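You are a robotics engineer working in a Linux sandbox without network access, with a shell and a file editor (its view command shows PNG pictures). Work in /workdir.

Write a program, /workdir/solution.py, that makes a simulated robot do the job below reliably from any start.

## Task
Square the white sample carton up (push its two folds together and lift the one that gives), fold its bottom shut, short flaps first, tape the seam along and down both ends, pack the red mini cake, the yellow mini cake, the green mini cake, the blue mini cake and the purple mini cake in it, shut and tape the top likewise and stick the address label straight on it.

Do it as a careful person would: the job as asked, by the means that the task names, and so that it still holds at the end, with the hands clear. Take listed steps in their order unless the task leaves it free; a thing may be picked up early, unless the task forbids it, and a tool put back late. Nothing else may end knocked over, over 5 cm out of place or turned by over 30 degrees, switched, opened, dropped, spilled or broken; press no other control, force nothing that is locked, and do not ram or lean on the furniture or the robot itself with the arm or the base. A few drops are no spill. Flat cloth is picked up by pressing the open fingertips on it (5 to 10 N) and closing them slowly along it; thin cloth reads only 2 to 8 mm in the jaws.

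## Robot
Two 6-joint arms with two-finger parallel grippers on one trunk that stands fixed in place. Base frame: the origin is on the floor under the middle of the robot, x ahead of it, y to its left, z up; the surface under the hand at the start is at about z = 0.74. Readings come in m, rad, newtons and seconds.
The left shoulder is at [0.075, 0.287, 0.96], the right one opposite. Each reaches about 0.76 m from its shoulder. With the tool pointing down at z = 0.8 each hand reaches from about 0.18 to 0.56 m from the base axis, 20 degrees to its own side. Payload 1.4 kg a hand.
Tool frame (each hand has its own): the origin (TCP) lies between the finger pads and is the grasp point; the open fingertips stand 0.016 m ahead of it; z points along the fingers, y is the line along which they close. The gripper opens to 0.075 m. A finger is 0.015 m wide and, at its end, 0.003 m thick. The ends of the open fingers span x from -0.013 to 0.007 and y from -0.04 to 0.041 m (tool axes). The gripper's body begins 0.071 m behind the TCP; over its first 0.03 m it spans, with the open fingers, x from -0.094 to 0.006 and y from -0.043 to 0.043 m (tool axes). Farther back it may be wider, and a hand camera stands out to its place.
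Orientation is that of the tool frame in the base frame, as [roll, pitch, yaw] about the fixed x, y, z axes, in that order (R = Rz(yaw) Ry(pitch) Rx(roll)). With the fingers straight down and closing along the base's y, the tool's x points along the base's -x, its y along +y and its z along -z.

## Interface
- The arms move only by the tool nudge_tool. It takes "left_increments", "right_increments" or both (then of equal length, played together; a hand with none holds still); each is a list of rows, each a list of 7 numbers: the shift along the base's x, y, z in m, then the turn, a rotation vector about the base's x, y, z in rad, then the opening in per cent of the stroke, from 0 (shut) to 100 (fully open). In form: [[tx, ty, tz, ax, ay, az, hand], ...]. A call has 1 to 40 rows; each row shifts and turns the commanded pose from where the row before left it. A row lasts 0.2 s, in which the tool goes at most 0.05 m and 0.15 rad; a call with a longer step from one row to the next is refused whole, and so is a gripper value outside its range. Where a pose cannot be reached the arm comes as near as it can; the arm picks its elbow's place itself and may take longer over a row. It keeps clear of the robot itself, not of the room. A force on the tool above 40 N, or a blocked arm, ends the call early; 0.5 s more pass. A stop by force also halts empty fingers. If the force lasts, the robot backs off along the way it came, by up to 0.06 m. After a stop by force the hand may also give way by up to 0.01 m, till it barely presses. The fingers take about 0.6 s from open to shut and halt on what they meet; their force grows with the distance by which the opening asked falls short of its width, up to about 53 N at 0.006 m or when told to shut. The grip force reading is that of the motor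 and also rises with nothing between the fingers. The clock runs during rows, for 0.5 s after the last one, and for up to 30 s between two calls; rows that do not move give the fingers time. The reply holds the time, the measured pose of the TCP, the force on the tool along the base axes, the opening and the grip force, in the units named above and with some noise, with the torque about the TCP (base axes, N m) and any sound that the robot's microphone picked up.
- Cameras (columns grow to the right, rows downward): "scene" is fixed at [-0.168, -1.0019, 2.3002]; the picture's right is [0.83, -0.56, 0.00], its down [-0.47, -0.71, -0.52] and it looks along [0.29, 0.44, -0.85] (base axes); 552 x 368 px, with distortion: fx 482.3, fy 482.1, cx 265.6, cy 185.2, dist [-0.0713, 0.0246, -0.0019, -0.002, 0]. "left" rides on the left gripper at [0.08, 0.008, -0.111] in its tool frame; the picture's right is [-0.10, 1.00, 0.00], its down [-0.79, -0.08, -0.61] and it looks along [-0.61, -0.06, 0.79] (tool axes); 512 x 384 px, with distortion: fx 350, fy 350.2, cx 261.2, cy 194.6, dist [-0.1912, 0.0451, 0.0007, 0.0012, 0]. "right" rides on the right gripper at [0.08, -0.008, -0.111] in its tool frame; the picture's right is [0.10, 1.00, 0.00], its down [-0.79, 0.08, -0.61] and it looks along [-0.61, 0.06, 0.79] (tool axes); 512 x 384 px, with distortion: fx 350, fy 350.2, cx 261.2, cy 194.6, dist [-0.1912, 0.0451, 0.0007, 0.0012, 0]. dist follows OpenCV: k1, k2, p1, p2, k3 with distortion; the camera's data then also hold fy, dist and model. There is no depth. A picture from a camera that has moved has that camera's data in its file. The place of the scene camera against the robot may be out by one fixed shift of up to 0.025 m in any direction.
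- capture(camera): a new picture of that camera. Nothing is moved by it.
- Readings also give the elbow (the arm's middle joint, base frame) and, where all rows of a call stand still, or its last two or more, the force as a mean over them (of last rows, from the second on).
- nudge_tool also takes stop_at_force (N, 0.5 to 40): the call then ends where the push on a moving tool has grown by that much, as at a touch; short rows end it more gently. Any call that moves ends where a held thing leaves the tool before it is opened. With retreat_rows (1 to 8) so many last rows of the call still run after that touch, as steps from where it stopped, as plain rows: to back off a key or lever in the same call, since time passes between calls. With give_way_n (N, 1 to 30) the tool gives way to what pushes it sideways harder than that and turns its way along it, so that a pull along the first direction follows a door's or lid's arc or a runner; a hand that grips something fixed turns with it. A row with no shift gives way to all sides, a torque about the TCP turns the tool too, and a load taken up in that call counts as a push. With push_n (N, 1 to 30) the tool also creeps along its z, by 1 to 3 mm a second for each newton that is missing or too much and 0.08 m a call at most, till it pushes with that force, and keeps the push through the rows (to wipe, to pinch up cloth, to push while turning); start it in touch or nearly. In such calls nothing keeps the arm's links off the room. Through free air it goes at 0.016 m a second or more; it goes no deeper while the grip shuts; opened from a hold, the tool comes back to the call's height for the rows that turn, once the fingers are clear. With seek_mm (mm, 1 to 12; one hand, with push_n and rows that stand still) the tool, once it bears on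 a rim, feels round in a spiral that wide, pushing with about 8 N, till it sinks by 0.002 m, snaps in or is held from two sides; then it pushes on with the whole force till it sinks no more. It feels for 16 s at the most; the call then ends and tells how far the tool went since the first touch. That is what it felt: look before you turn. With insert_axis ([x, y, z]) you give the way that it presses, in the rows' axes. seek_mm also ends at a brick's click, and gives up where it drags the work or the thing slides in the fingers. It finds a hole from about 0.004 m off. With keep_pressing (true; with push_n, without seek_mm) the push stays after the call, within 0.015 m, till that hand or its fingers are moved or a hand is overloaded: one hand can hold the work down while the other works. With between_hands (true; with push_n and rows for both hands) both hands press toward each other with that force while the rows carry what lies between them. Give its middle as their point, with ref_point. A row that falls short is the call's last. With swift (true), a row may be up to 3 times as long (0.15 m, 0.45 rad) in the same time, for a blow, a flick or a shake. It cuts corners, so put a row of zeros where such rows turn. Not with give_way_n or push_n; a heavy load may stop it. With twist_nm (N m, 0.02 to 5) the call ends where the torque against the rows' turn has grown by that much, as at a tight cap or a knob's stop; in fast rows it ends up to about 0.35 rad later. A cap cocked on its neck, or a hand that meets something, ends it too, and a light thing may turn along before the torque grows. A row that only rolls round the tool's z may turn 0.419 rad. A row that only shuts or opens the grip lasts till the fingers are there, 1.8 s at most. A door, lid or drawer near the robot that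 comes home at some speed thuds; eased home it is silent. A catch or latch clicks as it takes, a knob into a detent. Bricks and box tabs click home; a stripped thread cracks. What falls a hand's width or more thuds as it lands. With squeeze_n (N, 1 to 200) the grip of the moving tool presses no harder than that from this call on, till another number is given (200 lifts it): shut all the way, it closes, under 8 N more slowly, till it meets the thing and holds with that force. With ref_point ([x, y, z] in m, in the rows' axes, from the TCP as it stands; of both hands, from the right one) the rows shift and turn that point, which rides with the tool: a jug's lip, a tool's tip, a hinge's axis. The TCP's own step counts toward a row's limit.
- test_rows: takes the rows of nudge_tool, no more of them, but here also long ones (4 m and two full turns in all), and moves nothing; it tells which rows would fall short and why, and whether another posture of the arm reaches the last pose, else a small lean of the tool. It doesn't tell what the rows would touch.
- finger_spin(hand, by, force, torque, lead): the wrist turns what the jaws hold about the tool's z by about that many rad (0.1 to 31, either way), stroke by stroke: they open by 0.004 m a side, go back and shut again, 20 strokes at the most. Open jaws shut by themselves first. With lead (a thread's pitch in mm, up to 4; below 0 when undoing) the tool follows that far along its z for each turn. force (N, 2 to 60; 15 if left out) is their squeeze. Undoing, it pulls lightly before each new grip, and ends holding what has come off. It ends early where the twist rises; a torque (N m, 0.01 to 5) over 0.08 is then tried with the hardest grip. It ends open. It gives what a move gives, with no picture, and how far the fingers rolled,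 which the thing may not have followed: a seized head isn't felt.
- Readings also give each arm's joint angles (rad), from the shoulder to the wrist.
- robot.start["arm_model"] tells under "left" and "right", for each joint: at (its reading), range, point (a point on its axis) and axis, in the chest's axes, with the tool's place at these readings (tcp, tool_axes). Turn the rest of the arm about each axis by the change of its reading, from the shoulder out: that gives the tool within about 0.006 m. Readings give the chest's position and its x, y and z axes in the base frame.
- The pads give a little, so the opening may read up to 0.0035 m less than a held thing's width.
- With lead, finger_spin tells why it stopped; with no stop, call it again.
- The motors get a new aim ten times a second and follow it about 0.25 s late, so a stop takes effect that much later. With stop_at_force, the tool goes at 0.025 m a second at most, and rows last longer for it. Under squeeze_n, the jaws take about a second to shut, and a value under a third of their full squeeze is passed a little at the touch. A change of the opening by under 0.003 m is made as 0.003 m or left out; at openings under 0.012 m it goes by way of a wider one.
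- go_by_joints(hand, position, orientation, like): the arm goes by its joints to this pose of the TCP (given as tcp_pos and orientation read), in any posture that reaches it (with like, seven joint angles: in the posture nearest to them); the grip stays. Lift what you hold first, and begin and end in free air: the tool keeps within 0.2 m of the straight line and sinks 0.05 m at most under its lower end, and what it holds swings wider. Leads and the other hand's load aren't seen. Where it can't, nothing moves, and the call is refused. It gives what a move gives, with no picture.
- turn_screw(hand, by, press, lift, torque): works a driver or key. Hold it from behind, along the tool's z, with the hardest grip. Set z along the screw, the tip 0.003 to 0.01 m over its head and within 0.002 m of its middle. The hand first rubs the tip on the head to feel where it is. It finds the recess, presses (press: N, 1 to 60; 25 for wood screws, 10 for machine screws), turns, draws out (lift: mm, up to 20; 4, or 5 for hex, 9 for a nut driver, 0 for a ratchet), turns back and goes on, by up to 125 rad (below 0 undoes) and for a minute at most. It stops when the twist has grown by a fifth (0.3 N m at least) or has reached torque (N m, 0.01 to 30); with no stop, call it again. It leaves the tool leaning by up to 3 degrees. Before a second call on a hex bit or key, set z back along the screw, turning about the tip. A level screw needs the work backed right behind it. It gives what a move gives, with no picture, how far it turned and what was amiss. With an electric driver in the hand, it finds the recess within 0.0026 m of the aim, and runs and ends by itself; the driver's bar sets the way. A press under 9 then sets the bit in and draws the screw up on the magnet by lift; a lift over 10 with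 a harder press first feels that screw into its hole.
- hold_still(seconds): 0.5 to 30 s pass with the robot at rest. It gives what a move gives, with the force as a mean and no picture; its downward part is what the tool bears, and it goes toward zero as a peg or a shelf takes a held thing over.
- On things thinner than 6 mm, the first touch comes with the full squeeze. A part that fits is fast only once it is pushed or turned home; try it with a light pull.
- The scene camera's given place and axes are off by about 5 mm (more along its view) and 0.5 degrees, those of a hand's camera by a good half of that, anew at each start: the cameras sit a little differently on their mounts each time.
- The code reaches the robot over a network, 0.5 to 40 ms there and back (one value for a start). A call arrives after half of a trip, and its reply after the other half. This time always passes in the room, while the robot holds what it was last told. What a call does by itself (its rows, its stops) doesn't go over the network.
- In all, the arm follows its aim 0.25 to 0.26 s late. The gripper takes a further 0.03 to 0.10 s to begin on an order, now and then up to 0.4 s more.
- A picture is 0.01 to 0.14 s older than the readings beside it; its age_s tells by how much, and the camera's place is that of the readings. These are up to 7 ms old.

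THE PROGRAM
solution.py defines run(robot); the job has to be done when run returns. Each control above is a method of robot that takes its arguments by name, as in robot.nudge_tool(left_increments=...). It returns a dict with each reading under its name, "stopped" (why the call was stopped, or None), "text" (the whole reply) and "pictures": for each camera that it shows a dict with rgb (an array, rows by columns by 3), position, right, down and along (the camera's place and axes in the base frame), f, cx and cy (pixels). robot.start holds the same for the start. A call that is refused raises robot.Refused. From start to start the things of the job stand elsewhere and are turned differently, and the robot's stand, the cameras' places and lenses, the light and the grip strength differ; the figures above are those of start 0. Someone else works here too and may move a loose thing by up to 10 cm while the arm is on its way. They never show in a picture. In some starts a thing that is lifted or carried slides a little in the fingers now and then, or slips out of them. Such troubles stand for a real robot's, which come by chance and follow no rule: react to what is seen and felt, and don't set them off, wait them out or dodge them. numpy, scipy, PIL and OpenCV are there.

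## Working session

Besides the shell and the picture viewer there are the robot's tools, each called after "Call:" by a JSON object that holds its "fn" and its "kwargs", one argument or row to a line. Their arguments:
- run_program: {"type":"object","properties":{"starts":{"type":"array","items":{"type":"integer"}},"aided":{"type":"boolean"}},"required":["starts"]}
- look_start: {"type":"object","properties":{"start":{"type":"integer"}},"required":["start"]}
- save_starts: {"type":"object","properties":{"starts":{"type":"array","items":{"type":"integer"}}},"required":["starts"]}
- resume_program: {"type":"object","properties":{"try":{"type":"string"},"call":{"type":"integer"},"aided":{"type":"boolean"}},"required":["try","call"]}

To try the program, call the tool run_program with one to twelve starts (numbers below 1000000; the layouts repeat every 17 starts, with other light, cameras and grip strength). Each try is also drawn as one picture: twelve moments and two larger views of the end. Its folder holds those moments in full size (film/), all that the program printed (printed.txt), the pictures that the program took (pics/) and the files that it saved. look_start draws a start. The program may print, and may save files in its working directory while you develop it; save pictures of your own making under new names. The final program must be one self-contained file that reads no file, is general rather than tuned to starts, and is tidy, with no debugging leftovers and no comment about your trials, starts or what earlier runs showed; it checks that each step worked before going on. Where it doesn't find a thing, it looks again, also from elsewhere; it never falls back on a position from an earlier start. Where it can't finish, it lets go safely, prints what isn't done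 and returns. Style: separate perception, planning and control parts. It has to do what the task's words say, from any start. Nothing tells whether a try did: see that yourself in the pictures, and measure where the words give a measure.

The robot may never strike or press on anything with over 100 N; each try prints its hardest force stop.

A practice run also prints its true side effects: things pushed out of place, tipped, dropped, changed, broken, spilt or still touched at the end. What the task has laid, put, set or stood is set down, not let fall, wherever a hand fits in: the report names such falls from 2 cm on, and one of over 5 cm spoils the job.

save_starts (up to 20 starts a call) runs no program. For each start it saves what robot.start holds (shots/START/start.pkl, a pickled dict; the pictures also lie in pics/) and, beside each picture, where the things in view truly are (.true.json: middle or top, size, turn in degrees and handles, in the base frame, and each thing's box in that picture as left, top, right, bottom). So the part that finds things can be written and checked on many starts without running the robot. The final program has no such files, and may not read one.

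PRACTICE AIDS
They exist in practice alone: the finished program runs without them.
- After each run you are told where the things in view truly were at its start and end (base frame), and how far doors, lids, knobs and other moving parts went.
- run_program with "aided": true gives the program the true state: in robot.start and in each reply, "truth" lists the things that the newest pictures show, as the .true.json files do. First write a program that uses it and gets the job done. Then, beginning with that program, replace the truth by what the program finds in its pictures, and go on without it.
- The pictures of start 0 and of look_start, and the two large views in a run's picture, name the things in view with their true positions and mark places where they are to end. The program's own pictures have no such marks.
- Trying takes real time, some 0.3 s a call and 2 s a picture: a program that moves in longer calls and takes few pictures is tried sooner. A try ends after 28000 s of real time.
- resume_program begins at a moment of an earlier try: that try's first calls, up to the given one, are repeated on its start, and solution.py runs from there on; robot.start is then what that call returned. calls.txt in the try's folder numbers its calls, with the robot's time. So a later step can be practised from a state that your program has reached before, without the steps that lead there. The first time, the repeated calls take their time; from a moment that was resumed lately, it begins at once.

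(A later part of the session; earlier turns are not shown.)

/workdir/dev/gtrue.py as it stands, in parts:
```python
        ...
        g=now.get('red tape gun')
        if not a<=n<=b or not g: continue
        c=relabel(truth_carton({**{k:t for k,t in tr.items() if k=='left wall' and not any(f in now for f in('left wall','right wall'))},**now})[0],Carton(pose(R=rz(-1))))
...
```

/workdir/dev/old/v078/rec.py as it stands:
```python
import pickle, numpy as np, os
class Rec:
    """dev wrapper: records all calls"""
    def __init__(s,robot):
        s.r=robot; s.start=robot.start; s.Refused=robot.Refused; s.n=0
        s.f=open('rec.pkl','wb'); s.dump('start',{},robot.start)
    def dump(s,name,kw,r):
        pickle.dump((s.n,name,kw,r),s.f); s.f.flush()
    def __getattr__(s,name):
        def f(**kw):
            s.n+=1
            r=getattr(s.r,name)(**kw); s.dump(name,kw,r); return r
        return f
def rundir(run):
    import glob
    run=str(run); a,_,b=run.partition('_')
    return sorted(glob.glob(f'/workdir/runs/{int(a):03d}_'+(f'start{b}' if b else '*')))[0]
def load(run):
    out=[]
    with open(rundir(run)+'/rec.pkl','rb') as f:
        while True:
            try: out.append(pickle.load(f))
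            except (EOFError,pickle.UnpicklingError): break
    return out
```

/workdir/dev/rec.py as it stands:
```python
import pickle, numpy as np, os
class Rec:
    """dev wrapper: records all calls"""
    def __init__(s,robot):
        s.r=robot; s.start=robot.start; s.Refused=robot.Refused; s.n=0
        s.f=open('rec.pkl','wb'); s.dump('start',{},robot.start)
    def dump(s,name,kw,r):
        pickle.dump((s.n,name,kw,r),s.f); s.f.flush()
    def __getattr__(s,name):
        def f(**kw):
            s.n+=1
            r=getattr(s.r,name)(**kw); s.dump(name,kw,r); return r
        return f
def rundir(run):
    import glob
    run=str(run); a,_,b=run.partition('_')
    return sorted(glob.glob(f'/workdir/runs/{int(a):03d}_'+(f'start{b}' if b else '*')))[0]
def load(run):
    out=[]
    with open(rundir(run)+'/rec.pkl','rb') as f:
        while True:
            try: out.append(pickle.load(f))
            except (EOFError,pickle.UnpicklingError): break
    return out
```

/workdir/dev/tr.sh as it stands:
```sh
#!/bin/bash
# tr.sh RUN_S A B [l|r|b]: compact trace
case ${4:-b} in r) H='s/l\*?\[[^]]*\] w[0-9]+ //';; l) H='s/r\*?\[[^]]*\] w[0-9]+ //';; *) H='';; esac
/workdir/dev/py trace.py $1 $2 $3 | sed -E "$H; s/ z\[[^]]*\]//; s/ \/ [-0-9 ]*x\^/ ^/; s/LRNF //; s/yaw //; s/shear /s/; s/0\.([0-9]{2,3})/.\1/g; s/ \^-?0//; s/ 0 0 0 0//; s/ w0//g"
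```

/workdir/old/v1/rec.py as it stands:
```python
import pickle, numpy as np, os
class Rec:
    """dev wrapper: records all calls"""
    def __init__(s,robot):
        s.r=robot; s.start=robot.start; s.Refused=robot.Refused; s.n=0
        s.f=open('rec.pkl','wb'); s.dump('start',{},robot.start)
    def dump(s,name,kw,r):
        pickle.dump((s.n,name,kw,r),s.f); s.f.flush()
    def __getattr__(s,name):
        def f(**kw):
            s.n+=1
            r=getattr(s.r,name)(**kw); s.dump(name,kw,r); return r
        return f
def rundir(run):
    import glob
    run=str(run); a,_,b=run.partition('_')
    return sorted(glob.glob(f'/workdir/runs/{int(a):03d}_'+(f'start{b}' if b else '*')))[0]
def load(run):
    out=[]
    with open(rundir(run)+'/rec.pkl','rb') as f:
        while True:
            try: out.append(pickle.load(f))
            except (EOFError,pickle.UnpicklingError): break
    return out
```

```bash
cd /workdir/dev; export OMP_NUM_THREADS=1 OPENBLAS_NUM_THREADS=1; sed -i "s/if not a<=n<=b or not g: continue/if not a<=n<=b or not g or name=='capture': continue/" gtrue.py; ./py gtrue.py 88_318 310 340 | cut -c1-120; ./tr.sh 88_318 308 314 l; grep "^SIGHT" ../runs/08[78]*/log.txt | cut -c9-100 | sed 's/.log.txt:SIGHT//' | awk '{print}' | grep -v False | sed -E 's/like.*true//; s/ gap.*//; s/([0-9])\.[0-9]+/\1/g; s/ +/ /g' | tr '\n' ';'
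```

```text
310 true  152  -21   22 | believed  154  -10   19 | gun err   -3  -12    3 | carton err   -1   -2    0 0.1 
311 true  141  -22    4 | believed  141  -13    1 | gun err   -2  -11    3 | carton err   -1   -2    0 0.1 
312 true  134  -23   10 | believed  130  -12    8 | gun err    3  -12    1 | carton err   -2   -2    0 0.0 
313 true  134  -21   28 | believed  129  -10   26 | gun err    4  -12    1 | carton err   -2   -1    0 -0.1 
314 true  135  -21   48 | believed  129  -10   48 | gun err    4  -12    0 | carton err   -2   -1    0 -0.1 
315 true  134  -16   53 | believed  132   -7   50 | gun err    0  -10    3 | carton err   -2   -1    0 -0.1 
316 true  138  -19   74 | believed  135  -10   71 | gun err    1  -11    2 | carton err   -2   -1    0 -0.1 
317 true  113  -21   76 | believed  111  -12   73 | gun err    0  -10    3 | carton err   -2   -1    0 -0.1 
318 true  111  -21   73 | believed  109  -12   69 | gun err    1  -11    3 | carton err   -2   -1    0 -0.1 
319 true  108  -25   66 | believed  107  -17   61 | gun err    0  -10    4 | carton err   -2   -1    0 -0.1 
320 true   80  -16   65 | believed   77  -11   61 | gun err    1   -7    4 | carton err   -2   -1    0 -0.1 
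321 true   35  -20   65 | believed   31  -15   59 | gun err    2   -7    6 | carton err   -2   -1    0 -0.1 
322 true   35  -20   65 | believed   31  -15   60 | gun err    2   -7    5 | carton err   -2   -1    0 -0.1 
323 true   34  -21   65 | believed   31  -15   59 | gun err    2   -7    5 | carton err   -2   -1    0 -0.1 
324 true   35  -20   65 | believed   30  -16   58 | gun err    3   -6    6 | carton err   -1   -2    0 0.0 
325 true  -16  -18   65 | believed  -19  -14   57 | gun err    2   -6    7 | carton err   -1   -2    0 0.0 
326 true  -66  -13   64 | believed  -65  -12   58 | gun err   -2   -4    7 | carton err   -1   -2    0 0.0 
327 true  -97  -13   65 | believed  -98  -10   58 | gun err    0   -6    7 | carton err   -1   -2    0 0.0 rip
328 true -109  -18   64 | believed -109  -12   60 | gun err   -2   -8    4 | carton err   -1   -2    0 0.0 
329 true -113  -12   67 | believed -111   -8   64 | gun err   -2   -7    3 | carton err   -1   -2    0 0.0 
330 true -146  -15   62 | believed -146   -9   58 | gun err   -2   -8    4 | carton err   -1   -2    0 0.0 rip
331 true -143  -14   52 | believed -142   -9   48 | gun err   -2   -7    3 | carton err   -1   -2    0 0.0 
332 true -139  -17   42 | believed -138  -12   38 | gun err   -3   -7    3 | carton err   -1   -2    0 0.0 
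333 true -138  -22   39 | believed -133  -17   39 | gun err   -7   -7    0 | carton err   -1   -2    0 -0.2 
334 true -139  -19   22 | believed -132  -14   23 | gun err   -8   -6   -1 | carton err   -1   -2    0 -0.2 
335 true -137  -20   11 | believed -132  -13   10 | gun err   -6   -8    1 | carton err   -1   -2    0 -0.2 
336 true -139  -18    4 | believed -132  -11    5 | gun err   -7   -9   -1 | carton err   -1   -2    0 -0.2 
337 true -138  -14    2 | believed -133   -8    1 | gun err   -6   -8    0 | carton err   -1   -2    0 -0.2 
338 true -140  -14    8 | believed -130   -9    7 | gun err   -7   -7    2 | carton err    3   -2    0 -0.1 
339 true -143   -6   12 | believed -132   -3   10 | gun err   -8   -6    2 | carton err    3   -2    0 -0.1 
340 true -145   -3   16 | believed -135    1   13 | gun err   -7   -6    3 | carton err    3   -2    0 -0.1 
308 l[396 -161 925] w74 [.439 -.225 .876] -54.4 s0.6 90 90 90 90
309 l*[396 -160 925] w74 [.439 -.225 .876] -54.4 s0.6 90 90 90 90
310 l*[396 -160 925] w74 [.439 -.225 .876] -54.4 s0.6 90 90 90 90
311 l*[396 -160 925] w74 [.439 -.225 .876] -54.5 s0.6 90 90 90 90
312 l*[397 -161 924] w74 [.439 -.225 .876] -54.5 s0.6 90 90 90 90
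313 l*[397 -161 925] w74 [.439 -.224 .876] -54.6 s0.6 90 90 90 90
314 l*[397 -162 926] w74 [.439 -.224 .876] -54.6 s0.6 90 90 90 90
087_start292 251 [-2 -0 9] [-3 -2 5 ] ;087_start292 615 [-2 0 2] [-3 -0 4] ;087_start293 256 [-1 0 -2] [-1 -5 -0] ;087_start295 285 [-8 -0 0] [-6 -3 -2] ;087_start296 236 [-3 -0 9] [-3 -1 5] ;087_start296 633 [-7 0 3 ] [-6 1 2] ;087_start297 334 [-5 0 4] [-2 -1 2] ;087_start297 692 [-3 0 3] [-2 0 1] ;087_start298 286 [-5 -0 8] [-2 0 8] ;087_start298 626 [-6 -0 0] [-3 -0 3 ] ;087_start300 311 [-4 0 7] [-2 -2 3] ;087_start300 669 [-1 -0 -2] [-2 -2 -1] ;087_start302 263 [-5 0 1] [-4 -6 0] ;087_start302 661 [-2 -0 -0] [-2 -3 2] ;087_start304 252 [-5 -0 3] [-5 -2 2] ;087_start304 589 [1 0 3] [ 1 -3 1];088_start305 289 [ 1 -0 7] [-0 -1 5] ;088_start305 652 [-5 -0 3] [-4 -0 0] ;088_start306 285 [-0 -0 -1] [ 0 0 -0] ;088_start306 644 [ 6 0 -6] [ 6 -3 -5] ;088_start307 247 [-4 -0. 1. ] [-2 -3 -0 ];088_start307 695 [-6 -0 -3] [-5 -5 -2] ;088_start308 238 [-5 -0 1] [-4 -3 1] ;088_start308 607 [-6 -0 2] [-3 -2 2] ;088_start309 248 [-6 0 5] [-5 -0 2] ;088_start309 608 [-4 -0 -1 ] [-4 -1 -0] ;088_start310 255 [-5 -0 -3] [-3 -4 -2] ;088_start310 627 [-5 0. -3] [-4 -3 -1] ;088_start312 251 [-6 -0 0] [-3 -5 1 ] ;088_start312 613 [-6 0 -2] [-5 -2 -2 ] ;088_start316 264 [-4 0 6] [-6 -0 5] ;088_start316 626 [-5 -0 2] [-7 -3 0] ;088_start318 303 [ 2 0 -10 ] [ 1 -1 -8;088_start318 386 [ -0 0 -12] [ 2 0 -14;088_start318 822 [-4 0 -1] [-2 -2 2] ;088_start323 246 [ 1 -0 -9] [ -1 4 -12;088_start323 595 [-4 0 0] [-5 -5 1] ;
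```

```bash
cd /workdir; ls dev; wc -l dev/*.py | tail -60
```

```text
__pycache__
brace.py
btab.py
btrace.py
build.py
cast.py
cmds.py
control.py
crop.py
da.sh
dbg.py
drive.py
dry.py
dryall.py
ed.py
finders.py
gang.py
gedge.py
geometry.py
glean.py
go.sh
gtrace.py
gtrue.py
head.txt
job.py
jumps.py
lab.py
lab2.py
layouts.py
ldet.py
lend.py
lg.sh
lgrip.py
ltrace.py
mont.py
mover.py
old
ov.py
planning.py
plans.py
ptrace.py
pv.py
py
rec.py
rough.py
search.py
sl.sh
slip.py
stub.py
survey.py
sv.py
synth.py
things.py
tr.sh
trace.py
views.py
worker.py
x1.py
x2.py
x3.py
x4.py
x5.py
x6.py
xp.py
    12 dev/brace.py
    23 dev/btab.py
    19 dev/btrace.py
    21 dev/build.py
    13 dev/cast.py
    22 dev/cmds.py
   222 dev/control.py
     9 dev/crop.py
    15 dev/dbg.py
   135 dev/drive.py
    66 dev/dry.py
     8 dev/dryall.py
    16 dev/ed.py
   332 dev/finders.py
    12 dev/gang.py
    18 dev/gedge.py
   241 dev/geometry.py
    21 dev/glean.py
    12 dev/gtrace.py
    24 dev/gtrue.py
   492 dev/job.py
    17 dev/jumps.py
    55 dev/lab.py
    46 dev/lab2.py
    28 dev/layouts.py
    13 dev/ldet.py
    14 dev/lend.py
    10 dev/lgrip.py
    17 dev/ltrace.py
    14 dev/mont.py
   104 dev/mover.py
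     7 dev/ov.py
   210 dev/planning.py
   477 dev/plans.py
    15 dev/ptrace.py
    23 dev/pv.py
    24 dev/rec.py
    14 dev/rough.py
   117 dev/search.py
    19 dev/slip.py
     7 dev/stub.py
     1 dev/survey.py
    13 dev/sv.py
    19 dev/synth.py
   236 dev/things.py
    21 dev/trace.py
   205 dev/views.py
   268 dev/worker.py
    12 dev/x1.py
    19 dev/x2.py
    16 dev/x3.py
    14 dev/x4.py
    33 dev/x5.py
    16 dev/x6.py
     6 dev/xp.py
  3843 total
```

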